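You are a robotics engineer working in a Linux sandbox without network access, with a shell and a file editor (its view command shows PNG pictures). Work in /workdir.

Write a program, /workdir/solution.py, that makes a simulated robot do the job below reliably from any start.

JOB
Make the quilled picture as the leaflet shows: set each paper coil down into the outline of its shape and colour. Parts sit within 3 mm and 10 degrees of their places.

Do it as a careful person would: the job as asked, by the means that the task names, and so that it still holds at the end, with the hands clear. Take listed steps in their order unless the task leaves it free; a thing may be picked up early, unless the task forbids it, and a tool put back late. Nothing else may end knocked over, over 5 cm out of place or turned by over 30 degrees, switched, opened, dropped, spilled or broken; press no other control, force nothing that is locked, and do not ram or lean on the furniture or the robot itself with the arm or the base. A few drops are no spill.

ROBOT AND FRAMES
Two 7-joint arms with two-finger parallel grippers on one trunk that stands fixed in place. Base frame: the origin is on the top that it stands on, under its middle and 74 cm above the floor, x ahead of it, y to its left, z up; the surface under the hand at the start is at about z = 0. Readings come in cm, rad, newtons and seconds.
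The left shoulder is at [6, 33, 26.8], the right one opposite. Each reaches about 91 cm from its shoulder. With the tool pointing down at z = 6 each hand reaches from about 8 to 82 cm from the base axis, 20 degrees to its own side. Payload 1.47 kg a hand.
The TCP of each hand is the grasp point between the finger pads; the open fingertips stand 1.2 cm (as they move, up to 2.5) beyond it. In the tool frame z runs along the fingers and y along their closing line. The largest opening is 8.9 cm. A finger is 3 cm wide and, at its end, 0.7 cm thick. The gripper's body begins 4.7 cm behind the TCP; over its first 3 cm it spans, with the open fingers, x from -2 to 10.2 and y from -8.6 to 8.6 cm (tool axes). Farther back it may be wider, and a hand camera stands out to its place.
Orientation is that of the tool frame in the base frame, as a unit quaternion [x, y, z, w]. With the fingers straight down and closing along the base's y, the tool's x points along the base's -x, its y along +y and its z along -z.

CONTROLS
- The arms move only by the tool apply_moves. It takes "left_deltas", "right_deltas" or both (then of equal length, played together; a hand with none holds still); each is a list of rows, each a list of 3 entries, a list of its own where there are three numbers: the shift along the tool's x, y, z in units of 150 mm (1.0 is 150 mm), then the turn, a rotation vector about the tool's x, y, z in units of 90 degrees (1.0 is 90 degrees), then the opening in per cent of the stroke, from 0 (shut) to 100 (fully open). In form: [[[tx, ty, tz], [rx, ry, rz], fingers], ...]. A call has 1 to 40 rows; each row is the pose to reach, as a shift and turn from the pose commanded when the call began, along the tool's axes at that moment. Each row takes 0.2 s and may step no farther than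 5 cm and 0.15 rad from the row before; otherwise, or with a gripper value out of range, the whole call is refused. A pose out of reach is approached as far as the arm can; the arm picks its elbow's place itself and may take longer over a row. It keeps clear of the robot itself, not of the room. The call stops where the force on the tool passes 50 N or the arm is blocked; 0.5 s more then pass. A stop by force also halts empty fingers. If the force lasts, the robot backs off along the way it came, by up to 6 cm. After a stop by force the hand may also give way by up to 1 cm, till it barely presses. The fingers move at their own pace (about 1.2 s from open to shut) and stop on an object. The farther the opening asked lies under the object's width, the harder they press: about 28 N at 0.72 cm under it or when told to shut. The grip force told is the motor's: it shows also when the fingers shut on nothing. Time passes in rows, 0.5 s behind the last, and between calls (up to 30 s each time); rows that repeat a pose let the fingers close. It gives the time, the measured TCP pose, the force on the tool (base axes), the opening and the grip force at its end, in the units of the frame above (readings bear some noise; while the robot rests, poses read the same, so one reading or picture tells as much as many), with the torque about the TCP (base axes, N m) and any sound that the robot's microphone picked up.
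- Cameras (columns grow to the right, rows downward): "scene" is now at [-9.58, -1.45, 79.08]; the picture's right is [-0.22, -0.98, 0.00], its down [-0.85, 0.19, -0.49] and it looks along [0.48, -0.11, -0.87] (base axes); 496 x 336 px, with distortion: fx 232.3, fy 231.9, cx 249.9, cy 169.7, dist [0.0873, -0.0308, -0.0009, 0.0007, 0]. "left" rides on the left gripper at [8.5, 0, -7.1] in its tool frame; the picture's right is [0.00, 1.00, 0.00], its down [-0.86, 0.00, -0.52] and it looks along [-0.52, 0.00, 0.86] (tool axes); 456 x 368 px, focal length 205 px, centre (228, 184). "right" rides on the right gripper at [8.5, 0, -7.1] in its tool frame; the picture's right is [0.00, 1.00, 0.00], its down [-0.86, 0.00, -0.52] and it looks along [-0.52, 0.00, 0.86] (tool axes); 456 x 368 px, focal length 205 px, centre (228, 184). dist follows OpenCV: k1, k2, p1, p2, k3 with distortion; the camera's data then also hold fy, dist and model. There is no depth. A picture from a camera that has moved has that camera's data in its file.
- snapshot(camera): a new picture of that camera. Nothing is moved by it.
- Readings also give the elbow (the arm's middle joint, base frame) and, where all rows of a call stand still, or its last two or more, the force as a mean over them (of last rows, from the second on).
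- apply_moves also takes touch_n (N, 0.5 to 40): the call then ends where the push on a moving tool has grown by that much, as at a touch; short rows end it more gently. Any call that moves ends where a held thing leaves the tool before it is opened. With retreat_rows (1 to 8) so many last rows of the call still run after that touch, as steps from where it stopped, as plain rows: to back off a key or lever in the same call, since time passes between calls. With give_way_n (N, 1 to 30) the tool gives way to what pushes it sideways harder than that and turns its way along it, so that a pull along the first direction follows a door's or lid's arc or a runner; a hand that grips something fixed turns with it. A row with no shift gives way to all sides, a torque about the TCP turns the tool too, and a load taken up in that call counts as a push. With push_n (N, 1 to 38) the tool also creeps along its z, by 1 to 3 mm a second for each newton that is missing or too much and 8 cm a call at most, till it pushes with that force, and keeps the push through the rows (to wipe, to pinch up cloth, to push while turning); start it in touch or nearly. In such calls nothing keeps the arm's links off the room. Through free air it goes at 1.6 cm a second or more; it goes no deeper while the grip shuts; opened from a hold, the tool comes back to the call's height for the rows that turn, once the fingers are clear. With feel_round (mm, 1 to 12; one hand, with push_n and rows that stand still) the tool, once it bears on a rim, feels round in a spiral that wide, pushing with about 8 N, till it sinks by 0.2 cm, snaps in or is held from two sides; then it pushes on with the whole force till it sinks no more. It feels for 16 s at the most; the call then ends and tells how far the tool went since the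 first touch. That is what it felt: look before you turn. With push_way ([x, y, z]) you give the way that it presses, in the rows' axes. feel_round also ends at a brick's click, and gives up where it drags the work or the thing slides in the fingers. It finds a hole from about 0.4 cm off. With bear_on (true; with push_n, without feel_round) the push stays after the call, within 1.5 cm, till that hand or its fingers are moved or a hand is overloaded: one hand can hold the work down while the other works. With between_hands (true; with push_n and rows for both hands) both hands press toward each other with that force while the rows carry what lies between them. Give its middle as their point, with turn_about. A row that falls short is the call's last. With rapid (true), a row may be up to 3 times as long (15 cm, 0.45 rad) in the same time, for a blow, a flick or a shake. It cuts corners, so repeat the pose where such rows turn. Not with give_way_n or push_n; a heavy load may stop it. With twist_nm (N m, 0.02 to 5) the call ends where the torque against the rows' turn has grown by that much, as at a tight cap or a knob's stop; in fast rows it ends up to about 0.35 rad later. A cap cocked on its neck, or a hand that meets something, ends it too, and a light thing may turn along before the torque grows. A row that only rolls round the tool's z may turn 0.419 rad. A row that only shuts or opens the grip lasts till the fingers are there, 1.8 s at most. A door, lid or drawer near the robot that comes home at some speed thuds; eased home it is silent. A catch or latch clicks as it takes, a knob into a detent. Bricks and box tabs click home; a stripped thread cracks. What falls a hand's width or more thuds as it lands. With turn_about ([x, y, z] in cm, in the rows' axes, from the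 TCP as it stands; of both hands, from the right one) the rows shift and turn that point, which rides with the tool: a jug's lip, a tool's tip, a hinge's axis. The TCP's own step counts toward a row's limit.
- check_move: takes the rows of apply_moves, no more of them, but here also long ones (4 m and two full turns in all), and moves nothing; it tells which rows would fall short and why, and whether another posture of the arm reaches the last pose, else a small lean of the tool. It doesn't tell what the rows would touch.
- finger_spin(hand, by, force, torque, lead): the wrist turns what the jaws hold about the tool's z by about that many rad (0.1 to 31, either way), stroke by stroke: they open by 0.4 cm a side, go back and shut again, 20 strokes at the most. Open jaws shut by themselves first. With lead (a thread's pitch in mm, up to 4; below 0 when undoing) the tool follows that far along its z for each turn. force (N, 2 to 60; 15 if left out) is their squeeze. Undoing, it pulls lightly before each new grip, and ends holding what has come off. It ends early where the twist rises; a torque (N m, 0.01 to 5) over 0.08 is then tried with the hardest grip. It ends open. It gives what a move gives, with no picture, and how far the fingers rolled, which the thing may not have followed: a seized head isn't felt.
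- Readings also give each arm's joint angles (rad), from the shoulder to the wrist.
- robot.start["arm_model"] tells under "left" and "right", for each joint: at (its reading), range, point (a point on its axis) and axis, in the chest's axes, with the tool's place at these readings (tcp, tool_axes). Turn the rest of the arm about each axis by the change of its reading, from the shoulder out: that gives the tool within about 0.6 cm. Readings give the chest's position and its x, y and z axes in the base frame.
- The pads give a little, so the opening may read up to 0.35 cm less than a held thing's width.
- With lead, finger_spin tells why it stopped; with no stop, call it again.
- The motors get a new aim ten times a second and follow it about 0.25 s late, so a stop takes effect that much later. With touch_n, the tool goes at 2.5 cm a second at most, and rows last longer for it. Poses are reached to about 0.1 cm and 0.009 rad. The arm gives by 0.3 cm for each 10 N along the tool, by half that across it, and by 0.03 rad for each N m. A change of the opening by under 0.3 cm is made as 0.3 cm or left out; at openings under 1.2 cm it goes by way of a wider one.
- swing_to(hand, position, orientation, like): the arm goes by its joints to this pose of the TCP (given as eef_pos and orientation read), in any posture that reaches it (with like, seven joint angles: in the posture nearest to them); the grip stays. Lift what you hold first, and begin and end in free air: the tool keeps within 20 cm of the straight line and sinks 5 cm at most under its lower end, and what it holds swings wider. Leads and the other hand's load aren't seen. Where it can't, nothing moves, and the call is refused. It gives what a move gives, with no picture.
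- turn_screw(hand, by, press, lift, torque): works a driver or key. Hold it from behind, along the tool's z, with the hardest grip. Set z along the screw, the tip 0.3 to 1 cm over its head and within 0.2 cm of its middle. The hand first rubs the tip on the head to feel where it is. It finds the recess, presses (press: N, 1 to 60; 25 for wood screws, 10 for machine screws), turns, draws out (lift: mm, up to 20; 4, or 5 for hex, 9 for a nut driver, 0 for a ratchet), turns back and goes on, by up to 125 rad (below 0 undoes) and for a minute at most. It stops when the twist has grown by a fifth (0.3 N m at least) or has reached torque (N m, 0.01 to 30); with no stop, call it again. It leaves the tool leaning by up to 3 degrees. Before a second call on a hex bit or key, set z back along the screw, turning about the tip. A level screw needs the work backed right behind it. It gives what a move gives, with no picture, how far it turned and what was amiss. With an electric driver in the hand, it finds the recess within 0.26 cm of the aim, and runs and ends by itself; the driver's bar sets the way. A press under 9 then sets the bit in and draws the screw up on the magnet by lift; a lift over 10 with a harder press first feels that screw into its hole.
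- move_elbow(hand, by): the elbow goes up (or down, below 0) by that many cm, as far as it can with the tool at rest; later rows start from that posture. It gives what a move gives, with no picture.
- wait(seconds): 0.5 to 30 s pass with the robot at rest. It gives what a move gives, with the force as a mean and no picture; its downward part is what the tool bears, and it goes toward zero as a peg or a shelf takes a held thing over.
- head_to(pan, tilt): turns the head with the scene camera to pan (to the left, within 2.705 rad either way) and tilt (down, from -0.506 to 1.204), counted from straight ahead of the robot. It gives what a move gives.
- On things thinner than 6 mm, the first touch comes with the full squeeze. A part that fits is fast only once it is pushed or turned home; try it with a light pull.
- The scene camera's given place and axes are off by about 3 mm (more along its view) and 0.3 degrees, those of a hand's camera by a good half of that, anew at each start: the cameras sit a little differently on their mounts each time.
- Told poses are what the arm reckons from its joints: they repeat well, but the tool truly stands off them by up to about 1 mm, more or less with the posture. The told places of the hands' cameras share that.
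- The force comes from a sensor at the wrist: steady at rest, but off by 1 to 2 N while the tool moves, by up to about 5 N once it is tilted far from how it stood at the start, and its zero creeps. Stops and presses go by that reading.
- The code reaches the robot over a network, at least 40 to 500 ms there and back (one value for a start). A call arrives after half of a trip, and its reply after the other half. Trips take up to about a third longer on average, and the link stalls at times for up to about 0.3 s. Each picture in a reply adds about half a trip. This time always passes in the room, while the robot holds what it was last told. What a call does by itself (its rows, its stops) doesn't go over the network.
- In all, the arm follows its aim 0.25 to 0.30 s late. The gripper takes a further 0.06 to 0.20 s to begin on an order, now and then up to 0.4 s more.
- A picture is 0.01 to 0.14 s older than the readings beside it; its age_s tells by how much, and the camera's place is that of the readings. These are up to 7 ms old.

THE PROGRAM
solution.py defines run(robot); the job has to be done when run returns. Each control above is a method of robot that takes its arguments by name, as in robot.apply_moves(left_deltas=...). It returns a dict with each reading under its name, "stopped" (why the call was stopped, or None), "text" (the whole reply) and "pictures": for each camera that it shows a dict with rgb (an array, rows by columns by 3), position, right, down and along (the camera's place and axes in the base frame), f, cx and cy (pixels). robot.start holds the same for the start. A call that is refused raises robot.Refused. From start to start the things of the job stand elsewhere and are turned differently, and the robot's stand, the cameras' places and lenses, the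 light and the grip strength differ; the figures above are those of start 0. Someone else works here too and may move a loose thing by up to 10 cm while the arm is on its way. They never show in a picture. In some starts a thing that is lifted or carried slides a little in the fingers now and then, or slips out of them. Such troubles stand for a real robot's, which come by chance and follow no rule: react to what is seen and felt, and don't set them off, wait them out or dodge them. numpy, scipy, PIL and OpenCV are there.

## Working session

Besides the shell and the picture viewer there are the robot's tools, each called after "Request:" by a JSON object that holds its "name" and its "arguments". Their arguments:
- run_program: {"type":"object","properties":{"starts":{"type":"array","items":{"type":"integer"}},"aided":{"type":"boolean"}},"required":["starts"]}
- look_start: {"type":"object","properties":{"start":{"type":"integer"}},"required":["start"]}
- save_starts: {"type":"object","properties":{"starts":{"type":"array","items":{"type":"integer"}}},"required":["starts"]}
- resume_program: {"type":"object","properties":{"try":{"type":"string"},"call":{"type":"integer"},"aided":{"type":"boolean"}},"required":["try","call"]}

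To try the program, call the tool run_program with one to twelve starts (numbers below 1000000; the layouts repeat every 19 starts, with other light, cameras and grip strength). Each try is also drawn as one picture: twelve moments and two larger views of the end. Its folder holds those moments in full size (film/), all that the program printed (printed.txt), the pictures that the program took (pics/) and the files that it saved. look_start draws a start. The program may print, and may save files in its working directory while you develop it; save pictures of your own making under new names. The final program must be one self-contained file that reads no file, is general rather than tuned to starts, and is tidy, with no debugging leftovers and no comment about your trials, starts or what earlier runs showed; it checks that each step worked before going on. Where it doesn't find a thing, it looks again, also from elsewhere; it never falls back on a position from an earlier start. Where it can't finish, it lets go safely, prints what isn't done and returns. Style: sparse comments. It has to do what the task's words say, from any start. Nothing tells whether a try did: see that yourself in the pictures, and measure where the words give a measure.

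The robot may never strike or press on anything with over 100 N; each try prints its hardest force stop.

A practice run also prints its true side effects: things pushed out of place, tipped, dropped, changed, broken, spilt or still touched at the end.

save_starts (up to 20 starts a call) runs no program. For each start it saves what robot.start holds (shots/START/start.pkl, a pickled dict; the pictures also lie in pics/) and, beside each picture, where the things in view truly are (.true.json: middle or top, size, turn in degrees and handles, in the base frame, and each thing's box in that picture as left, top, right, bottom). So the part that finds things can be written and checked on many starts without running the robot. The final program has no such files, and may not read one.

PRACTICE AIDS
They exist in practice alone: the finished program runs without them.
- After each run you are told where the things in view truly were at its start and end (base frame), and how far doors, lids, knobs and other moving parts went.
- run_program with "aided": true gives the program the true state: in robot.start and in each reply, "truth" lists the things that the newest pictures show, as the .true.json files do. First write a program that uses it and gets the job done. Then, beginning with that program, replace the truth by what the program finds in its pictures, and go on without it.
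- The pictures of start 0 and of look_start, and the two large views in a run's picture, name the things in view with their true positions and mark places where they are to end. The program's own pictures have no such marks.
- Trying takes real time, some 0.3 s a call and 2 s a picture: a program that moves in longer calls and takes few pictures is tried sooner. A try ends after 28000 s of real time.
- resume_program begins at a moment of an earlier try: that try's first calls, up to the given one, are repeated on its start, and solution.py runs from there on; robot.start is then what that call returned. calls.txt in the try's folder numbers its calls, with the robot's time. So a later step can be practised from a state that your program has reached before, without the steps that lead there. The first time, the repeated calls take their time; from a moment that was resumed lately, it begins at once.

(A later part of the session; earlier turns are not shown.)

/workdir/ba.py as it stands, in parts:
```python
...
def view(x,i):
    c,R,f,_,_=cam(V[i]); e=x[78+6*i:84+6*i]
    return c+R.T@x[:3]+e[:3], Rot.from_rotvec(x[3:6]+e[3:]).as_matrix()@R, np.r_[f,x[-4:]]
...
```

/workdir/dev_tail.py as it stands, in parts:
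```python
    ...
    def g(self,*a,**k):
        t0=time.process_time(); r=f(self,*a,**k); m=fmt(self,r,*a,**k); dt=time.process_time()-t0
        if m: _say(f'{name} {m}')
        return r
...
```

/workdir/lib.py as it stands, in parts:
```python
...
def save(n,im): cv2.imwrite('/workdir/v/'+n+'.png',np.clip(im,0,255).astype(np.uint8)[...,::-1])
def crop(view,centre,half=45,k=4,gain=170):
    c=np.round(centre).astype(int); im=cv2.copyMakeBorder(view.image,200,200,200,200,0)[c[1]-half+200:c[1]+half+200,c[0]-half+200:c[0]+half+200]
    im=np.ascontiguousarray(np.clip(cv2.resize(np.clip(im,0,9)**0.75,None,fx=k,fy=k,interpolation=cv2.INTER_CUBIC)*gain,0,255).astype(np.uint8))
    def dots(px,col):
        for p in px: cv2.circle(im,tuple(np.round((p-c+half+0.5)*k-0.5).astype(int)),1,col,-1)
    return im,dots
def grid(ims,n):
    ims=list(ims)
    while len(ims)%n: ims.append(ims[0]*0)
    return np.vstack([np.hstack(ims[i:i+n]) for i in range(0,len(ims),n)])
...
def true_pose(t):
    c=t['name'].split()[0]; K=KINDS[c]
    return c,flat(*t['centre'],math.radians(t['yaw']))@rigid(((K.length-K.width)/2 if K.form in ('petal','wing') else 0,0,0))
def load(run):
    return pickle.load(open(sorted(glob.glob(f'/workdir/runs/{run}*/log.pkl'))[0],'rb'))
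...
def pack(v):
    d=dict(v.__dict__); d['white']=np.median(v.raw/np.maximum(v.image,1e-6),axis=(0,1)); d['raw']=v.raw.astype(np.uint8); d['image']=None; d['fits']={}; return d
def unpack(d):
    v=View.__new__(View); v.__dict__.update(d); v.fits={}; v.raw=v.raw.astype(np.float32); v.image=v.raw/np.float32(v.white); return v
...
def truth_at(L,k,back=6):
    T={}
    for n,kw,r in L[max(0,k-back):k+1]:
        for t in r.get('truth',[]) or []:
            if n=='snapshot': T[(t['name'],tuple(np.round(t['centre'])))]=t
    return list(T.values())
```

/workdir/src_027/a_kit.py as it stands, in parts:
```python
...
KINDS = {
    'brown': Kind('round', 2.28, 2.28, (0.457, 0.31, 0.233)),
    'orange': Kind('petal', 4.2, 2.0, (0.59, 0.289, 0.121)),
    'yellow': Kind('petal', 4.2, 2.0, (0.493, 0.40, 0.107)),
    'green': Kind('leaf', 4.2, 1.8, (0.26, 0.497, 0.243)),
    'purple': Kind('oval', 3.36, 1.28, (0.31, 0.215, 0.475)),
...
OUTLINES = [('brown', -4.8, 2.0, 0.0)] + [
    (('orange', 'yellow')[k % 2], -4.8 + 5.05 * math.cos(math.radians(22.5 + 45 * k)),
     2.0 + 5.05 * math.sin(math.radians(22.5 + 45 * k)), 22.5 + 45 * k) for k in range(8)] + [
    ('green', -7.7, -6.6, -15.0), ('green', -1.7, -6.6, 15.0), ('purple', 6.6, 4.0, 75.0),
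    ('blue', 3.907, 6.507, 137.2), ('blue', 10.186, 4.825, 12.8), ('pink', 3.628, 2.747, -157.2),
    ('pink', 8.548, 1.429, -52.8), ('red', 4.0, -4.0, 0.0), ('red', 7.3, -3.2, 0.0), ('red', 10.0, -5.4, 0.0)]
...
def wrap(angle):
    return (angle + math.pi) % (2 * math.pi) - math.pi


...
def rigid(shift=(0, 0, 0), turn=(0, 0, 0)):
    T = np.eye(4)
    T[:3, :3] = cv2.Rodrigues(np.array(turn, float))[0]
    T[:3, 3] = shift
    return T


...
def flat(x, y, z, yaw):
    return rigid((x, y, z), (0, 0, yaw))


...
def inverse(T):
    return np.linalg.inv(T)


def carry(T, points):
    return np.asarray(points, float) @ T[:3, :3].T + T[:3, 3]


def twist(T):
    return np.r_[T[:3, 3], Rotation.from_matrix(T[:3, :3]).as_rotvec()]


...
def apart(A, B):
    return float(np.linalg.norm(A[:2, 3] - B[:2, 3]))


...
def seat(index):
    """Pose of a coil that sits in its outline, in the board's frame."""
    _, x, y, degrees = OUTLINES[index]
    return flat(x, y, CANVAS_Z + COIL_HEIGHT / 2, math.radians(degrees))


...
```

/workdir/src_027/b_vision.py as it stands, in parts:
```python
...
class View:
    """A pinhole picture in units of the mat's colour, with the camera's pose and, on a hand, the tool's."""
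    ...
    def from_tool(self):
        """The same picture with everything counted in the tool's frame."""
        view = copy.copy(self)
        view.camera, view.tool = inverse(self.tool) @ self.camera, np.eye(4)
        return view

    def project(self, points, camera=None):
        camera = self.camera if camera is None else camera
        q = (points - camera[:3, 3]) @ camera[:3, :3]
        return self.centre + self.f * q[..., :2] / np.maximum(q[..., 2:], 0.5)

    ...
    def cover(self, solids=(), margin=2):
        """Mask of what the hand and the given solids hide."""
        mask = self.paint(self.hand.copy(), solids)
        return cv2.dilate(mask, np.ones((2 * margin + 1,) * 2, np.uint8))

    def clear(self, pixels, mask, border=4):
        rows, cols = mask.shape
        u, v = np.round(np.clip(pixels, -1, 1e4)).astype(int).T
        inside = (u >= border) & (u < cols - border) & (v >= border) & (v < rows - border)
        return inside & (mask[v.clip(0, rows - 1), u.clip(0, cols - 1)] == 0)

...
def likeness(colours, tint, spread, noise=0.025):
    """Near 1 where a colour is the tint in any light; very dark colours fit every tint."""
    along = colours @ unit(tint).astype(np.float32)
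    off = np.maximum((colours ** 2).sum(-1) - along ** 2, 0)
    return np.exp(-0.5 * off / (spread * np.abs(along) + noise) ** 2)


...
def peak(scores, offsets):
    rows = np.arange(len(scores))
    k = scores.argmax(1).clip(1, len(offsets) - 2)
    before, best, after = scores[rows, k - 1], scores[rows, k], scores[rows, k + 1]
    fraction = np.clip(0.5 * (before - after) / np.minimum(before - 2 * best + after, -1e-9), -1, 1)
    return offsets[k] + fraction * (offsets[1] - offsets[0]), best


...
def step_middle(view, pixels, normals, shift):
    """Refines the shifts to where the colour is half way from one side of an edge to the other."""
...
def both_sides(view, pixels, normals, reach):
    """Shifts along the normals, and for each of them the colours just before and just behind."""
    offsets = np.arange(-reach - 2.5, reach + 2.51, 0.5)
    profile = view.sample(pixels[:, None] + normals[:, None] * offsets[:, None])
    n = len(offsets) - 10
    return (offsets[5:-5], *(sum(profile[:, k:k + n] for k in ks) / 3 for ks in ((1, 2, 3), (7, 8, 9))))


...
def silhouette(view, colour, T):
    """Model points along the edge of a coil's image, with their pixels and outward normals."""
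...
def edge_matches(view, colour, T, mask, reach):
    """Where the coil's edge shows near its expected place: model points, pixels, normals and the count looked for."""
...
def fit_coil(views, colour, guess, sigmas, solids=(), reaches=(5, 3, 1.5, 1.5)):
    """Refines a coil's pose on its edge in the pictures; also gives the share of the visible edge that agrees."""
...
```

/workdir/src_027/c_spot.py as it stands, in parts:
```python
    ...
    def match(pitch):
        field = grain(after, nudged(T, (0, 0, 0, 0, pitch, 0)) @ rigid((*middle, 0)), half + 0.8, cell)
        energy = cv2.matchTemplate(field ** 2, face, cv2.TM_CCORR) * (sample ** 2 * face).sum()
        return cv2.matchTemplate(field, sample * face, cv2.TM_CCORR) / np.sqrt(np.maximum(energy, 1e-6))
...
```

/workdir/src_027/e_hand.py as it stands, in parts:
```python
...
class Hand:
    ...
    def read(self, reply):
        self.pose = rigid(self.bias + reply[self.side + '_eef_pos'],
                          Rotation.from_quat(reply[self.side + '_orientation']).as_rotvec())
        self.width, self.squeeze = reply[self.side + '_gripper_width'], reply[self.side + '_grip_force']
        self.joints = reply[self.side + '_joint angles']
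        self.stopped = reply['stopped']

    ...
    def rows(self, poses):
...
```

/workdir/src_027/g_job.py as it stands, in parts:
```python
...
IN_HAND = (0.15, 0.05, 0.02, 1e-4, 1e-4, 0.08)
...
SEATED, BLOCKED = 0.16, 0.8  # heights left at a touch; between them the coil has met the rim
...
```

Request:
{"name": "run_program", "arguments": {"starts": [15,17,23,28], "aided": true}}

```text
start 15: the program ran to its end; ended at 1269 s after 765 calls; force stops 0; side effects: none; picture: runs/027_start15/film.png
truly, at the start (base frame, cm): framed quilling board middle [34.5, -4.0, 1.6], turned -90.0 degrees; brown round coil middle [37.9, 29.9, 1.3], turned -93.0 degrees; orange petal coil middle [31.1, -37.9, 1.3], turned 114.0 degrees; yellow petal coil middle [45.8, 17.0, 1.3], turned 3.0 degrees; orange petal coil middle [44.7, 22.7, 1.3], turned 107.0 degrees; yellow petal coil middle [30.5, 16.5, 1.3], turned -63.0 degrees; orange petal coil middle [37.9, -30.7, 1.3], turned 90.0 degrees; yellow petal coil middle [37.9, -37.9, 1.3], turned -81.0 degrees; orange petal coil middle [47.9, -18.3, 1.3], turned -94.0 degrees; yellow petal coil middle [32.6, -21.5, 1.3], turned 166.0 degrees; green leaf coil middle [36.6, 16.5, 1.3], turned -33.0 degrees; green leaf coil middle [24.3, 22.7, 1.3], turned -71.0 degrees; purple oval coil middle [44.7, -30.7, 1.3], turned 68.0 degrees; blue wing coil middle [22.6, -39.8, 1.3], turned 98.0 degrees; blue wing coil middle [41.0, -25.0, 1.3], turned -116.0 degrees; pink wing coil middle [37.9, 22.7, 1.3], turned -104.0 degrees
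truly, at the end (base frame, cm): framed quilling board middle [34.5, -4.0, 1.6], turned -90.0 degrees; brown round coil middle [36.5, 0.9, 2.9], turned -83.0 degrees; orange petal coil middle [38.0, -2.9, 2.9], turned -68.0 degrees; yellow petal coil middle [38.0, 4.5, 2.9], turned 67.0 degrees; orange petal coil middle [34.9, 4.5, 2.9], turned 114.0 degrees; yellow petal coil middle [35.0, -2.9, 2.9], turned -113.0 degrees; orange petal coil middle [32.8, -0.7, 2.9], turned -158.0 degrees; yellow petal coil middle [40.2, -0.8, 2.9], turned -20.0 degrees; orange petal coil middle [40.2, 2.4, 2.9], turned 23.0 degrees; yellow petal coil middle [32.8, 2.4, 2.9], turned 157.0 degrees; green leaf coil middle [27.8, -2.2, 2.9], turned -75.0 degrees; green leaf coil middle [27.9, 3.7, 2.9], turned -105.0 degrees; purple oval coil middle [38.4, -10.5, 2.9], turned 165.0 degrees; blue wing coil middle [40.6, -8.3, 2.9], turned 47.0 degrees; blue wing coil middle [39.1, -13.6, 2.9], turned -75.0 degrees; pink wing coil middle [36.2, -12.3, 2.9], turned -143.0 degrees
All coils sit in their outlines.
{'EXAMINE': 9, 'LOST': 8, 'MISS': 6, 'NOT SEATED': 3, 'SLID': 4, 'set_down': 25, '] swing': 2, 'DROP': 8} sim 1268s cpu 75s calls 766

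start 17: the program ran to its end; ended at 944 s after 738 calls; force stops 0; side effects: none; picture: runs/027_start17/film.png
truly, at the start (base frame, cm): framed quilling board middle [34.4, -14.5, 1.6], turned -89.0 degrees; brown round coil middle [37.5, 19.5, 1.3], turned -93.0 degrees; orange petal coil middle [31.4, -48.4, 1.3], turned 114.0 degrees; yellow petal coil middle [47.2, 5.1, 1.3], turned 78.0 degrees; orange petal coil middle [44.3, 12.3, 1.3], turned 108.0 degrees; yellow petal coil middle [33.5, 4.9, 1.3], turned 176.0 degrees; orange petal coil middle [38.1, -41.1, 1.3], turned 90.0 degrees; yellow petal coil middle [38.2, -48.3, 1.3], turned -81.0 degrees; orange petal coil middle [46.2, -30.4, 1.3], turned -5.0 degrees; yellow petal coil middle [31.3, -34.0, 1.3], turned -87.0 degrees; green leaf coil middle [38.4, 3.3, 1.3], turned 78.0 degrees; green leaf coil middle [23.9, 12.1, 1.3], turned -70.0 degrees; purple oval coil middle [44.9, -41.1, 1.3], turned 69.0 degrees; blue wing coil middle [25.9, -46.5, 1.3], turned -153.0 degrees; blue wing coil middle [36.2, -35.1, 1.3], turned -140.0 degrees; pink wing coil middle [37.5, 12.3, 1.3], turned -103.0 degrees
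truly, at the end (base frame, cm): framed quilling board middle [34.4, -14.5, 1.6], turned -89.0 degrees; brown round coil middle [36.3, -9.7, 2.9], turned -108.0 degrees; orange petal coil middle [34.8, -6.0, 2.9], turned 113.0 degrees; yellow petal coil middle [37.9, -5.9, 2.9], turned 69.0 degrees; orange petal coil middle [40.1, -8.1, 2.9], turned 23.0 degrees; yellow petal coil middle [32.7, -8.2, 2.9], turned 158.0 degrees; orange petal coil middle [32.7, -11.2, 2.9], turned -157.0 degrees; yellow petal coil middle [40.0, -11.1, 2.9], turned -21.0 degrees; orange petal coil middle [38.0, -13.3, 2.9], turned -67.0 degrees; yellow petal coil middle [34.9, -13.4, 2.9], turned -112.0 degrees; green leaf coil middle [27.8, -6.8, 2.9], turned 76.0 degrees; green leaf coil middle [27.9, -12.8, 2.9], turned -75.0 degrees; purple oval coil middle [38.4, -21.0, 2.9], turned 166.0 degrees; blue wing coil middle [40.6, -18.7, 2.9], turned 47.0 degrees; blue wing coil middle [39.2, -24.0, 2.9], turned -74.0 degrees; pink wing coil middle [36.3, -22.8, 2.9], turned -143.0 degrees
All coils sit in their outlines.
{'FAILED': 1, 'EXAMINE': 9, 'LOST': 8, 'MISS': 2, 'NOT SEATED': 1, 'SLID': 6, 'set_down': 24, '] swing': 3, 'DROP': 7} sim 944s cpu 71s calls 739

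start 23: the program ran to its end; ended at 1273 s after 786 calls; force stops 0; side effects: none; picture: runs/027_start23/film.png
truly, at the start (base frame, cm): framed quilling board middle [29.9, 5.7, 1.6], turned -91.0 degrees; brown round coil middle [33.9, 39.5, 1.3], turned -94.0 degrees; orange petal coil middle [26.0, -28.2, 1.3], turned 113.0 degrees; yellow petal coil middle [38.8, 24.3, 1.3], turned -116.0 degrees; orange petal coil middle [40.6, 32.2, 1.3], turned 106.0 degrees; yellow petal coil middle [28.0, 26.7, 1.3], turned 43.0 degrees; orange petal coil middle [32.9, -21.1, 1.3], turned 89.0 degrees; yellow petal coil middle [32.8, -28.3, 1.3], turned -82.0 degrees; orange petal coil middle [26.7, -15.5, 1.3], turned 125.0 degrees; yellow petal coil middle [43.8, 6.3, 1.3], turned 101.0 degrees; green leaf coil middle [43.8, 13.8, 1.3], turned 102.0 degrees; green leaf coil middle [20.2, 32.5, 1.3], turned -72.0 degrees; purple oval coil middle [39.7, -21.2, 1.3], turned 67.0 degrees; blue wing coil middle [18.0, -26.2, 1.3], turned 66.0 degrees; blue wing coil middle [33.4, -15.6, 1.3], turned -62.0 degrees; pink wing coil middle [33.8, 32.3, 1.3], turned -105.0 degrees
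truly, at the end (base frame, cm): framed quilling board middle [29.9, 5.7, 1.6], turned -91.0 degrees; brown round coil middle [32.0, 10.5, 2.9], turned -140.0 degrees; orange petal coil middle [33.5, 6.7, 2.9], turned -68.0 degrees; yellow petal coil middle [30.4, 6.7, 2.9], turned -114.0 degrees; orange petal coil middle [35.8, 11.9, 2.9], turned 21.0 degrees; yellow petal coil middle [33.6, 14.1, 2.9], turned 68.0 degrees; orange petal coil middle [30.6, 14.2, 2.9], turned 112.0 degrees; yellow petal coil middle [35.7, 8.8, 2.9], turned -23.0 degrees; orange petal coil middle [28.3, 9.0, 2.9], turned -158.0 degrees; yellow petal coil middle [28.3, 12.1, 2.9], turned 157.0 degrees; green leaf coil middle [23.4, 13.5, 2.9], turned 73.0 degrees; green leaf coil middle [23.3, 7.4, 2.9], turned 104.0 degrees; purple oval coil middle [33.7, -1.0, 2.9], turned 163.0 degrees; blue wing coil middle [36.0, 1.3, 2.9], turned 46.0 degrees; blue wing coil middle [34.4, -4.0, 2.9], turned -78.0 degrees; pink wing coil middle [31.6, -2.6, 2.9], turned -142.0 degrees
All coils sit in their outlines.
{'EXAMINE': 7, 'LOST': 7, 'MISS': 5, 'NOT SEATED': 3, 'SLID': 6, 'set_down': 26, '] swing': 5, 'UNSEEN': 1, 'DROP': 7} sim 1273s cpu 78s calls 787

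start 28: the program ran to its end; ended at 992 s after 686 calls; force stops 0; side effects: none; picture: runs/027_start28/film.png
truly, at the start (base frame, cm): framed quilling board middle [34.5, 5.9, 1.6], turned -89.0 degrees; brown round coil middle [37.1, 39.9, 1.3], turned -92.0 degrees; orange petal coil middle [31.9, -28.0, 1.3], turned 115.0 degrees; yellow petal coil middle [47.5, 21.7, 1.3], turned 66.0 degrees; orange petal coil middle [44.1, 32.9, 1.3], turned 109.0 degrees; yellow petal coil middle [30.6, 25.3, 1.3], turned -94.0 degrees; orange petal coil middle [38.5, -20.7, 1.3], turned 91.0 degrees; yellow petal coil middle [38.7, -27.9, 1.3], turned -80.0 degrees; orange petal coil middle [48.2, -15.2, 1.3], turned 150.0 degrees; yellow petal coil middle [32.7, -12.6, 1.3], turned -69.0 degrees; green leaf coil middle [37.4, 25.5, 1.3], turned 80.0 degrees; green leaf coil middle [23.7, 32.4, 1.3], turned -70.0 degrees; purple oval coil middle [45.3, -20.5, 1.3], turned 70.0 degrees; blue wing coil middle [24.2, -26.5, 1.3], turned -28.0 degrees; blue wing coil middle [40.6, -15.8, 1.3], turned 2.0 degrees; pink wing coil middle [37.3, 32.7, 1.3], turned -102.0 degrees
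truly, at the end (base frame, cm): framed quilling board middle [34.5, 5.9, 1.6], turned -89.0 degrees; brown round coil middle [36.4, 10.8, 2.9], turned -71.0 degrees; orange petal coil middle [32.7, 9.2, 2.9], turned -156.0 degrees; yellow petal coil middle [32.7, 12.3, 2.9], turned 159.0 degrees; orange petal coil middle [34.7, 14.4, 2.9], turned 114.0 degrees; yellow petal coil middle [34.9, 7.0, 2.9], turned -111.0 degrees; orange petal coil middle [40.0, 12.4, 2.9], turned 24.0 degrees; yellow petal coil middle [37.7, 14.5, 2.9], turned 69.0 degrees; orange petal coil middle [38.0, 7.2, 2.9], turned -66.0 degrees; yellow petal coil middle [40.1, 9.4, 2.9], turned -19.0 degrees; green leaf coil middle [27.7, 13.5, 2.9], turned 76.0 degrees; green leaf coil middle [27.9, 7.5, 2.9], turned -74.0 degrees; purple oval coil middle [38.6, -0.5, 2.9], turned 166.0 degrees; blue wing coil middle [39.4, -3.5, 2.9], turned -76.0 degrees; blue wing coil middle [40.7, 1.8, 2.9], turned 48.0 degrees; pink wing coil middle [36.4, -2.3, 2.9], turned -142.0 degrees
All coils sit in their outlines.
{'EXAMINE': 8, 'LOST': 8, 'NOT SEATED': 2, 'SLID': 2, 'set_down': 22, '] swing': 5, 'DROP': 8} sim 991s cpu 71s calls 687
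```

```bash
cd /workdir; cat > t80.py <<'E'
from lib import *
import re
for d in sorted(glob.glob('runs/02[67]_*')):
    L=pickle.load(open(d+'/log.pkl','rb')); lines=open(d+'/trace.txt').read().split('\n')
    for n,l in enumerate(lines):
        if 'SLID' not in l and 'UNSEEN' not in l: continue
        k=int(l.split()[0][1:]); side=L[k][1]['camera']; P=np.array(L[k-1][2][side+'_eef_pos'])
        c=l.split()[3]
        T=[t for t in L[k][2].get('truth',[]) if t['name'].startswith(c+' ')]
        t=min(T,key=lambda t:np.linalg.norm(t['centre']-P),default=None)
        ns='NOT SEATED' in lines[n+1]
        print(d[5:],k,side,c,'NS' if ns else '',lines[n-1].split()[6] if ns else '',P[2].round(1),t and (t['tilt'],t['centre'][2]),'UNSEEN' if 'UNSEEN' in l else '')
E
python3 t80.py
```

```text
026_start23 73 right orange   7.8 (1, 5.3) 
026_start23 137 right orange   7.8 (4, 5.3) 
026_start23 248 left yellow NS 0.07 5.9 (5, 3.1) 
026_start23 283 left UNSEEN   5.8 None UNSEEN
026_start25 167 left yellow NS 0.07 5.4 (5, 3.1) 
026_start25 187 left yellow   7.8 (7, 5.4) 
026_start26 200 left green   7.8 (0, 5.1) 
026_start27 175 left yellow NS 0.02 5.8 (5, 3.1) 
026_start27 193 left yellow NS 0.07 5.5 (6, 3.1) 
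026_start27 216 left yellow NS 0.03 5.4 (5, 3.1) 
026_start29 187 right yellow NS 0.07 5.4 (5, 3.1) 
026_start30 117 right yellow NS 0.02 5.4 (4, 3.0) 
026_start30 135 right yellow NS 0.06 5.4 (6, 3.1) 
026_start32 163 left yellow NS 0.08 5.5 (5, 3.1) 
026_start33 176 left yellow   7.7 (1, 5.2) 
026_start33 278 left pink   7.8 (1, 5.2) 
027_start15 116 left orange NS 0.06 5.4 (5, 3.1) 
027_start15 245 right yellow NS 0.03 5.4 (6, 3.1) 
027_start15 273 right yellow NS 0.06 5.5 (6, 3.1) 
027_start15 298 right yellow   7.7 (5, 5.4) 
027_start17 121 right orange   7.8 (1, 5.3) 
027_start17 259 right yellow NS 0.08 5.5 (5, 3.1) 
027_start17 327 left yellow   8.2 (5, 5.4) 
027_start17 410 left green   7.8 (0, 5.2) 
027_start17 424 left green   7.7 (0, 5.0) 
027_start17 478 right purple   7.8 (1, 5.4) 
027_start23 44 left brown   7.9 (0, 5.1) 
027_start23 136 right orange   7.7 (3, 5.2) 
027_start23 241 right yellow NS -0.15 5.3 (0, 2.9) 
027_start23 294 left yellow NS 0.07 5.4 (5, 3.1) 
027_start23 312 left yellow NS 0.07 5.5 (5, 3.1) 
027_start23 345 left UNSEEN   5.8 None UNSEEN
027_start23 434 left green   7.9 (0, 5.2) 
027_start28 124 left orange NS 0.06 5.4 (4, 3.0) 
027_start28 250 right yellow NS 0.11 5.4 (5, 3.1) 
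```

```bash
cd /workdir; cat > t81.py <<'E'
from lib import *
import re
out=[]
for d in sorted(glob.glob('runs/02[67]_*')):
    L=pickle.load(open(d+'/log.pkl','rb')); lines=open(d+'/trace.txt').read().split('\n'); cal=pickle.load(open(d+'/cal.pkl','rb'))
    for n,l in enumerate(lines):
        m=re.match(r'\[(\d+) \d+s\] grip True (\w+) (\w+) .*exact True',l)
        if not m: continue
        k,side,c=int(m[1]),m[2],m[3]
        w=L[k-1][2][side+'_gripper_width']; v=View(L[k][2]['pictures'][side],*cal[side],w)
        T=[true_pose(t)[1] for t in L[k][2].get('truth',[]) if t['name'].startswith(c+' ')]
        if not T: continue
        t=min(T,key=lambda p:apart(p,v.tool))
        if apart(t,v.tool)>2.5: continue
        nxt=' '.join(lines[n+1:n+4]); res='NS' if 'NOT SEATED' in nxt else 'MISS' if 'MISS' in lines[n+1] else 'ok' if 'insert True' in lines[n+1] else '-'
        v0=View(L[k-2][2]['pictures'][side],*cal[side],w); T0=inverse(v.tool)@t; T0[2,3]=(inverse(v0.tool)@rigid((t[0,3],t[1,3],1.3)))[2,3]
        out.append(dict(run=d[5:],k=k,side=side,colour=c,view=pack(v.from_tool()),below=pack(v0.from_tool()),true=T0,res=res))
pickle.dump(out,open('lifted.pkl','wb')); print(len(out))
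E
python3 t81.py; cat > t82.py <<'E'
from lib import *
H=pickle.load(open('lifted.pkl','rb')); rows={}; ims=[]
for h in H:
    if h['colour'] not in('orange','yellow'): continue
    v=unpack(h['view']); g=h['true'].copy(); 
    g[1,3]=0 if abs(g[0,0])>0.9 else g[1,3]
    p,a=fit_coil([v],h['colour'],g,IN_HAND,reaches=(3,1.5,1.5))
    e=twist(inverse(h['true'])@p)[[0,1,5]]*(10,10,57.3); tip=int(round(p[0,0]))
    rows.setdefault((h['colour'],tip),[]).append(np.r_[e,a])
    if h['res'] in('NS','MISS'):
        print(h['run'],h['k'],h['side'],h['colour'],h['res'],tip,p[0,3].round(2),e.round(2),round(a,2))
        im,dots=crop(v,v.project(carry(p,(-0.8,0,0))),50,4,130); dots(silhouette(v,h['colour'],p)[1],(0,0,255)); dots(edge_matches(v,h['colour'],p,v.cover(()),1.5)[1],(255,0,0)); cv2.putText(im,f"{h['k']}",(5,20),0,0.6,(255,255,255)); ims.append(im)
for k,r in sorted(rows.items()): r=np.array(r); print(k,len(r),r.mean(0).round(2),r.std(0).round(2))
save('a',grid(ims[:12],4))
E
python3 t82.py
```

```text
305
026_start23 243 left yellow NS -1 0.53 [-0.37 -0.21 -0.06] 0.84
026_start25 162 left yellow NS 1 -0.49 [-1.39 -0.65  0.45] 0.69
026_start25 180 left yellow MISS 1 -0.52 [-1.05  0.23  0.19] 0.59
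026_start27 170 left yellow NS -1 0.4 [-1.32  0.1  -0.48] 0.97
026_start27 188 left yellow NS -1 0.54 [-0.63 -0.18 -0.27] 0.94
026_start27 206 left yellow MISS -1 0.49 [-1.02 -1.09 -0.12] 0.94
026_start29 132 left yellow MISS -1 0.51 [-0.94 -0.32 -0.59] 0.86
026_start29 182 right yellow NS 1 -0.53 [ 0.48 -0.58 -2.8 ] 0.84
026_start30 112 right yellow NS -1 0.57 [ 0.73 -0.02 -0.1 ] 0.89
026_start30 130 right yellow NS -1 0.5 [ 0.8   0.22 -0.32] 0.97
026_start32 158 left yellow NS -1 0.52 [-0.37 -0.55  0.17] 0.96
027_start15 111 left orange NS -1 0.01 [-1.29  0.15  0.29] 0.97
027_start15 230 right yellow MISS 1 -0.49 [-0.37  0.62 -3.61] 0.92
027_start15 258 right yellow MISS 1 -0.53 [-0.2   0.51 -3.56] 0.88
027_start15 286 right yellow MISS 1 -0.55 [-0.21  0.92 -1.23] 0.55
027_start17 254 right yellow NS -1 0.46 [0.12 1.22 0.23] 0.97
027_start17 320 left yellow MISS 1 -0.54 [ 0.03  0.3  -3.09] 0.9
027_start17 341 left yellow MISS 1 -0.6 [ 0.23  0.42 -0.17] 0.53
027_start23 226 right yellow MISS 1 -0.54 [-0.62  1.29 -0.38] 0.62
027_start23 289 left yellow NS -1 0.45 [0.18 0.32 0.03] 0.89
027_start23 307 left yellow NS -1 0.49 [0.65 0.35 0.2 ] 0.9
027_start28 119 left orange NS -1 0.07 [-1.45 -0.08 -0.07] 0.82
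027_start28 245 right yellow NS 1 -0.52 [ 1.29  0.22 -0.1 ] 0.66
('orange', -1) 47 [-0.75 -0.13 -0.01  0.95] [0.91 1.01 0.33 0.04]
('orange', 0) 1 [ 0.27 -0.24  0.12  0.98] [0. 0. 0. 0.]
('orange', 1) 29 [-0.37 -0.1  -0.24  0.9 ] [1.01 0.72 0.53 0.1 ]
('yellow', -1) 47 [-0.45  0.   -0.04  0.89] [0.81 0.79 0.36 0.07]
('yellow', 0) 2 [-0.14  0.05  0.45  1.  ] [0.02 0.37 0.49 0.  ]
('yellow', 1) 41 [-0.28  0.25 -0.69  0.73] [0.81 0.72 1.29 0.1 ]
```

View /workdir/v/a.png

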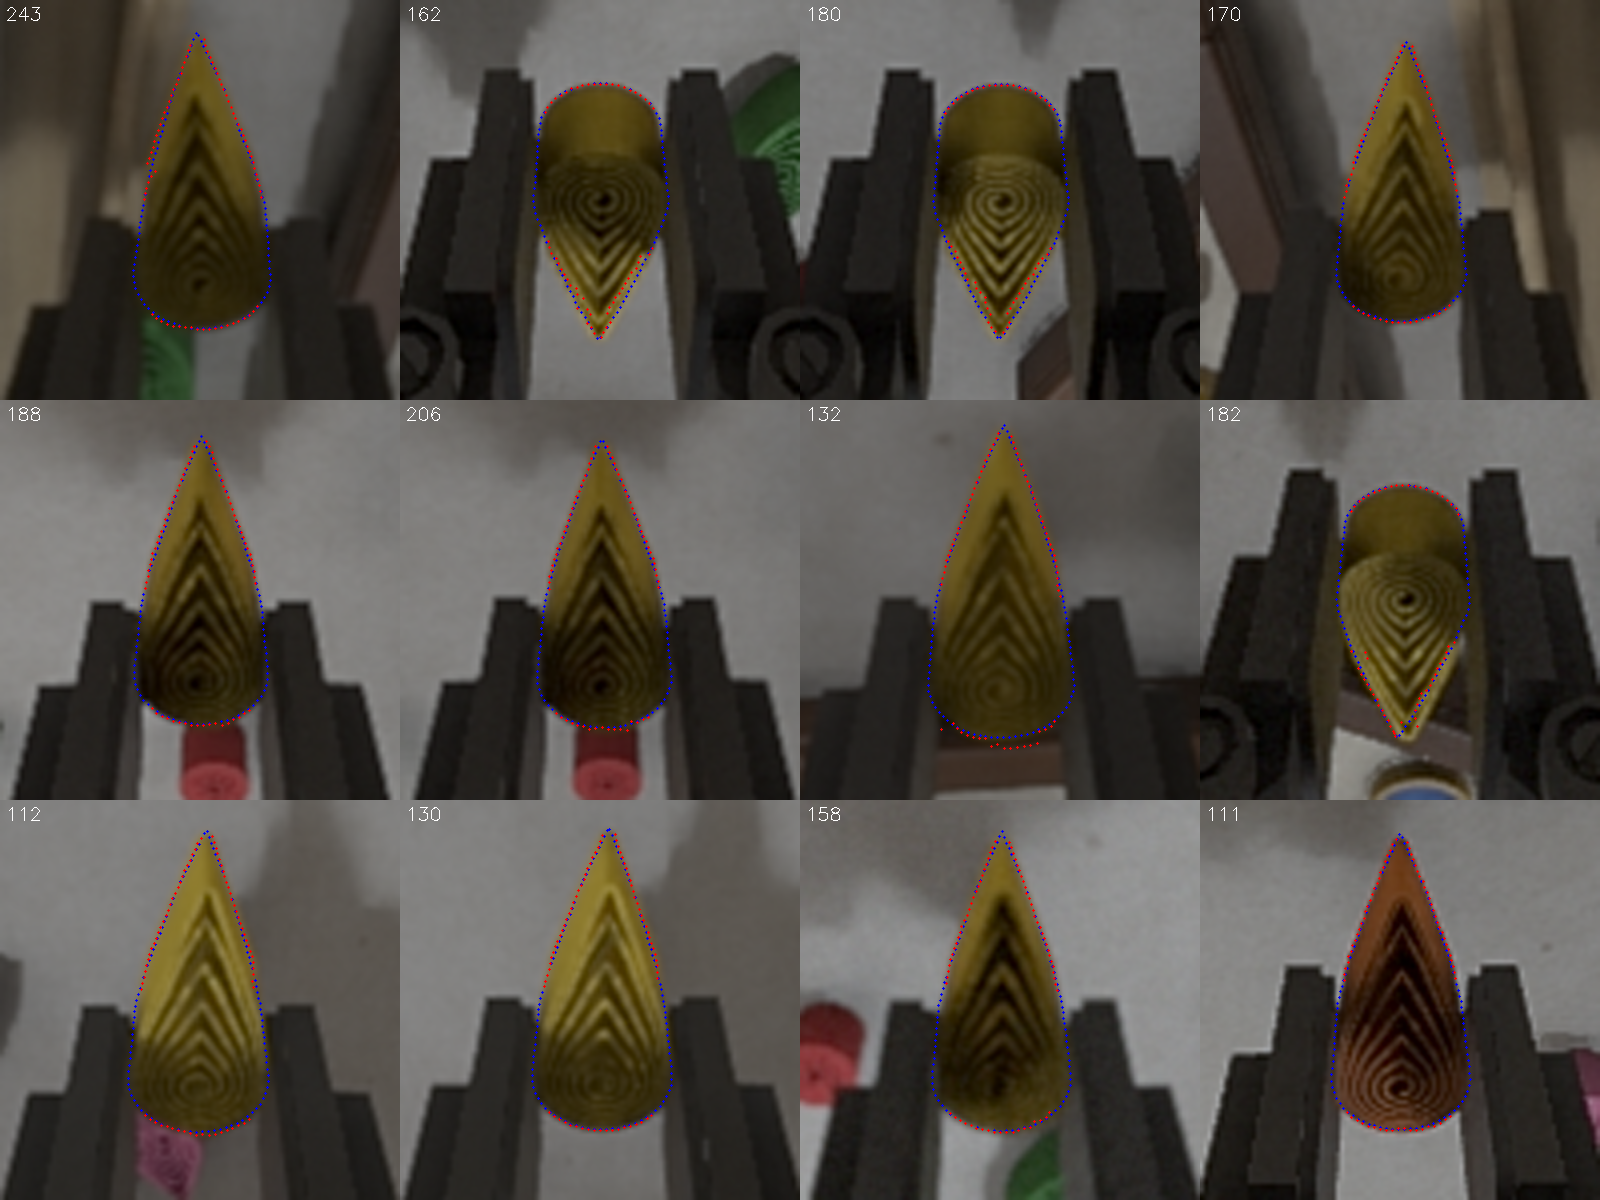

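```bash
cd /workdir; cat > t83.py <<'E'
from lib import *
import re
from scipy.optimize import least_squares
H={(h['run'],h['k']):h for h in pickle.load(open('lifted.pkl','rb'))}
rows={}
for d in sorted(glob.glob('runs/02[67]_*')):
    L=pickle.load(open(d+'/log.pkl','rb')); lines=open(d+'/trace.txt').read().split('\n'); cal=pickle.load(open(d+'/cal.pkl','rb'))
    B=cal['table'][0]
    fin=[true_pose(t) for t in truth_at(L,len(L)-1,12) if 'coil' in t['name'] and abs(t['centre'][2]-2.9)<0.05]
    def near(c,p,B): return min([B@seat(i) for i in range(19) if OUTLINES[i][0]==c],key=lambda s:apart(s,p))
    x=least_squares(lambda x:np.concatenate([(near(c,p,B@flat(x[0],x[1],0,x[2]))-p)[:2,3] for c,p in fin]),np.zeros(3)).x; B=B@flat(x[0],x[1],0,x[2])
    for n,l in enumerate(lines):
        m=re.match(r'\[(\d+) \d+s\] grip True (\w+) (\w+) .*exact True',l)
        if not m or (d[5:],int(m[1])) not in H or 'insert' not in lines[n+1]: continue
        h=H[d[5:],int(m[1])]; c=m[3]; k=int(lines[n+1].split()[0][1:]); side=m[2]; P=np.array(L[k][2][side+'_eef_pos'])
        T=[true_pose(t)[1] for t in L[k][2].get('truth',[]) if t['name'].startswith(c+' ')]
        t=min(T,key=lambda p:np.linalg.norm(p[:3,3]-P),default=None)
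        if t is None or np.linalg.norm(t[:2,3]-P[:2])>2.5: continue
        s=near(c,t,B); e=twist(inverse(s)@t); e[5]=wrap(2*e[5])/2 if KINDS[c].form!='round' else 0
        if np.abs(e[:2]).max()>0.5: continue
        tip=int(round(h['true'][0,0])) if KINDS[c].form in('petal','wing') else 0
        tool=rigid(P,Rotation.from_quat(L[k][2][side+'_orientation']).as_rotvec()); et=tool[:3,:3].T@(t-s)[:3,3]
        rows.setdefault((c,tip,h['res']!='ok'),[]).append(np.r_[e[:2]*10,np.degrees(e[5]),(e[1]-3.2*e[5])*10,et[:2]*10])
        if h['res']!='ok' and c in('yellow','orange'): print(d[5:],k,c,tip,h['res'],rows[c,tip,True][-1].round(1),[i for i in range(19) if apart(B@seat(i),s)<.01])
print('x y yaw tip_y | tool x y')
for k,r in sorted(rows.items()): r=np.array(r); print(k,len(r),r.mean(0).round(2),r.std(0).round(2))
E
python3 t83.py
```

```text
026_start23 247 yellow -1 NS [ 0.2 -0.3  0.4 -0.5 -0.3 -0.3] [6]
026_start25 166 yellow 1 NS [ 0.4  0.2 -0.5  0.5  0.4 -0.2] [4]
026_start25 184 yellow 1 MISS [-0.6 -0.   0.5 -0.3 -0.6  0. ] [4]
026_start27 174 yellow -1 NS [ 0.5  0.7 -0.6  1.  -0.6  0.6] [6]
026_start27 192 yellow -1 NS [-0.4  0.5  0.4  0.2  0.4  0.5] [6]
026_start27 210 yellow -1 MISS [-0.8  1.4  0.4  1.1  0.8  1.4] [6]
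026_start29 136 yellow -1 MISS [ 1.4  0.3 -0.2  0.4 -1.5  0.3] [8]
026_start29 186 yellow 1 NS [ 0.7  0.8  2.8 -0.8  0.7 -0.7] [4]
026_start30 116 yellow -1 NS [ 0.  -0.  -0.5  0.3 -0.  -0. ] [2]
026_start30 134 yellow -1 NS [ 0.  -0.  -0.5  0.3 -0.  -0. ] [2]
026_start32 162 yellow -1 NS [ 0.8  0.6  0.1  0.5 -0.8  0.6] [4]
027_start15 115 orange -1 NS [ 0.1 -0.2  0.6 -0.5 -0.1 -0.2] [5]
027_start15 234 yellow 1 MISS [-0.2  0.5  3.6 -1.5 -0.2 -0.5] [2]
027_start15 262 yellow 1 MISS [ 0.7  0.9  3.6 -1.1  0.8 -0.9] [2]
027_start15 290 yellow 1 MISS [ 0.7  0.9  3.6 -1.1  0.8 -0.9] [2]
027_start17 258 yellow -1 NS [-0.1 -0.1 -0.1 -0.1  0.1 -0.1] [8]
027_start17 324 yellow 1 MISS [-0.   0.1  2.9 -1.5 -0.  -0.2] [4]
027_start17 345 yellow 1 MISS [-0.  -0.2  0.9 -0.8 -0.   0.3] [4]
027_start23 230 yellow 1 MISS [-0.4  0.3  0.5  0.  -0.4 -0.3] [2]
027_start23 293 yellow -1 NS [ 0.3 -0.1  0.5 -0.4 -0.3 -0.1] [8]
027_start23 311 yellow -1 NS [ 0.3 -0.1  0.5 -0.4 -0.3 -0.1] [8]
027_start28 123 orange -1 NS [-0.4 -0.3  0.1 -0.4  0.4 -0.3] [5]
027_start28 249 yellow 1 NS [-0.8 -0.5  0.1 -0.6 -0.8  0.5] [4]
x y yaw tip_y | tool x y
('blue', -1, False) 6 [-0.09 -0.03  0.27 -0.18  0.09 -0.03] [0.3  0.11 0.34 0.23 0.29 0.11]
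('blue', 1, False) 23 [ 0.62  0.03  0.49 -0.24  0.62 -0.02] [0.44 0.38 1.12 0.55 0.44 0.38]
('blue', 1, True) 3 [ 0.76 -0.16 -0.4   0.07  0.75  0.14] [0.24 0.36 0.18 0.34 0.26 0.34]
('brown', 0, False) 16 [-0.16  0.1   0.    0.1   0.09  0.04] [0.45 0.5  0.   0.5  0.52 0.45]
('green', 0, False) 30 [ 0.   -0.02 -0.17  0.08  0.03 -0.01] [0.48 0.5  0.58 0.64 0.48 0.5 ]
('green', 0, True) 2 [-0.15  0.44 -0.14  0.52  0.02 -0.04] [0.03 0.04 0.85 0.44 0.16 0.45]
('orange', -1, False) 37 [ 0.22 -0.16 -0.01 -0.15 -0.22 -0.16] [0.38 0.48 0.44 0.53 0.39 0.48]
('orange', -1, True) 2 [-0.15 -0.25  0.36 -0.45  0.15 -0.25] [0.21 0.06 0.28 0.09 0.21 0.07]
('orange', 1, False) 27 [ 0.55 -0.06  0.1  -0.12  0.55  0.06] [0.45 0.65 0.46 0.58 0.45 0.65]
('pink', -1, False) 16 [ 0.58  0.05 -0.11  0.11 -0.58  0.05] [0.39 0.36 0.47 0.53 0.39 0.36]
('pink', 1, False) 1 [-0.24  0.15  1.81 -0.86 -0.23 -0.16] [0. 0. 0. 0. 0. 0.]
('purple', 0, False) 15 [-0.05 -0.08 -0.11 -0.02  0.26  0.18] [0.49 0.37 0.56 0.52 0.41 0.34]
('purple', 0, True) 1 [ 0.66 -0.29 -0.07 -0.25  0.66  0.29] [0. 0. 0. 0. 0. 0.]
('yellow', -1, False) 34 [ 0.32  0.06 -0.08  0.1  -0.32  0.06] [0.5  0.45 0.41 0.48 0.5  0.45]
('yellow', -1, True) 11 [ 0.23  0.24  0.06  0.21 -0.23  0.25] [0.56 0.47 0.42 0.51 0.57 0.46]
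('yellow', 1, False) 28 [ 0.35  0.22  0.69 -0.17  0.36 -0.21] [0.4  0.54 0.83 0.61 0.4  0.54]
('yellow', 1, True) 10 [ 0.05  0.29  1.82 -0.72  0.07 -0.29] [0.53 0.47 1.58 0.61 0.55 0.45]
```

```bash
cd /workdir; cat > t84.py <<'E'
from lib import *
import lib
G=lib.__dict__
H=pickle.load(open('lifted.pkl','rb'))
for h in H: h['v']=unpack(h['view'])
def make(spread=0.06,w=0.85,chroma=0.0,lum=1.0,power=0.5):
    def edge_matches(view, colour, T, mask, reach):
        points, pixels, normals = silhouette(view, colour, T)
        keep = view.clear(pixels, mask)
        points, pixels, normals = points[keep], pixels[keep], normals[keep]
        if not len(points):
            return points, pixels, normals, 0
        offsets, inner, outer = both_sides(view, pixels, normals, reach)
        tint = KINDS[colour].tint
        contrast = lum*np.linalg.norm(inner - outer, axis=-1) / (np.linalg.norm(inner + outer, axis=-1) + 0.15)
        hue=lambda c:c/(c.sum(-1,keepdims=True)+0.1)
        if chroma: 
            d=hue(inner)-hue(outer); contrast=contrast+chroma*np.linalg.norm(d-d.mean(-1,keepdims=True),axis=-1)
        score = contrast**power * likeness(inner, tint, 0.09) * (1 - w * likeness(outer, tint, spread))
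        shift, best = peak(score, offsets)
        pixels = pixels + normals * step_middle(view, pixels, normals, shift)[:, None]
        found = best > 0.12
        return points[found], pixels[found], normals[found], len(points)
    return edge_matches
def ev(name,**kw):
    G['edge_matches']=make(**kw); rows={}
    for h in H:
        g=h['true'].copy(); g[1,3]=0 if abs(g[0,0])>0.9 else g[1,3]
        p,a=fit_coil([h['v']],h['colour'],g,IN_HAND,reaches=(3,1.5,1.5))
        e=twist(inverse(h['true'])@p)[[0,1,5]]*(10,10,57.3); tip=int(round(p[0,0])) if h['colour'] in('yellow','orange') else 9
        if tip: rows.setdefault((h['colour'][:2],tip),[]).append(np.r_[e,a])
    print(name,kw,' | '.join(f"{k[0]}{k[1] if k[1]<9 else ''} {np.mean(r,0)[0]:.2f} {np.mean(r,0)[2]:.1f}±{np.std(r,0)[2]:.2f} a{np.mean(r,0)[3]:.2f}" for k,r in sorted(rows.items())))
ev('base'); ev('s',spread=0.1); ev('s',spread=0.14,w=0.95); ev('c',chroma=3,lum=0.3); ev('c',chroma=4,lum=0.0);ev('c',chroma=2,lum=0.5,spread=0.1)
E
python3 t84.py
```

```text
base {} bl -0.63 -0.3±0.92 a0.94 | br 0.10 -0.0±0.00 a0.98 | gr -0.09 0.3±0.63 a0.96 | or-1 -0.75 -0.0±0.33 a0.95 | or1 -0.37 -0.2±0.53 a0.90 | pi -0.72 -0.0±0.45 a0.96 | pu 0.22 -0.1±0.37 a0.99 | ye-1 -0.45 -0.0±0.36 a0.89 | ye1 -0.28 -0.7±1.29 a0.73
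s {'spread': 0.1} bl -0.63 -0.3±0.89 a0.94 | br 0.10 -0.0±0.00 a0.97 | gr -0.09 0.3±0.61 a0.96 | or-1 -0.73 -0.0±0.33 a0.95 | or1 -0.37 -0.2±0.46 a0.90 | pi -0.72 -0.0±0.44 a0.96 | pu 0.22 -0.1±0.37 a0.99 | ye-1 -0.45 -0.0±0.36 a0.90 | ye1 -0.30 -0.7±1.34 a0.75
s {'spread': 0.14, 'w': 0.95} bl -0.63 -0.3±0.87 a0.94 | br 0.10 -0.0±0.00 a0.97 | gr -0.09 0.3±0.60 a0.96 | or-1 -0.72 -0.0±0.33 a0.95 | or1 -0.38 -0.1±0.38 a0.91 | pi -0.73 -0.0±0.46 a0.96 | pu 0.22 -0.1±0.37 a0.99 | ye-1 -0.50 -0.0±0.36 a0.88 | ye1 -0.31 -0.6±1.40 a0.75
c {'chroma': 3, 'lum': 0.3} bl -0.63 -0.3±0.90 a0.94 | br 0.10 -0.0±0.00 a0.97 | gr -0.09 0.3±0.62 a0.95 | or-1 -0.76 -0.0±0.33 a0.95 | or1 -0.37 -0.1±0.36 a0.90 | pi -0.73 -0.0±0.44 a0.96 | pu 0.22 -0.2±0.38 a0.99 | ye-1 -0.44 -0.0±0.36 a0.91 | ye1 -0.29 -0.3±1.03 a0.72
c {'chroma': 4, 'lum': 0.0} bl -0.63 -0.3±0.90 a0.94 | br 0.10 -0.0±0.00 a0.97 | gr -0.09 0.3±0.64 a0.96 | or-1 -0.76 -0.0±0.33 a0.95 | or1 -0.37 -0.1±0.36 a0.90 | pi -0.73 -0.0±0.45 a0.96 | pu 0.22 -0.2±0.40 a0.98 | ye-1 -0.44 -0.0±0.35 a0.91 | ye1 -0.29 -0.2±0.95 a0.71
c {'chroma': 2, 'lum': 0.5, 'spread': 0.1} bl -0.63 -0.3±0.88 a0.94 | br 0.10 -0.0±0.00 a0.97 | gr -0.09 0.3±0.61 a0.96 | or-1 -0.74 -0.0±0.33 a0.96 | or1 -0.38 -0.1±0.36 a0.91 | pi -0.72 -0.0±0.46 a0.97 | pu 0.22 -0.1±0.38 a0.99 | ye-1 -0.45 -0.0±0.35 a0.90 | ye1 -0.30 -0.5±1.01 a0.73
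```

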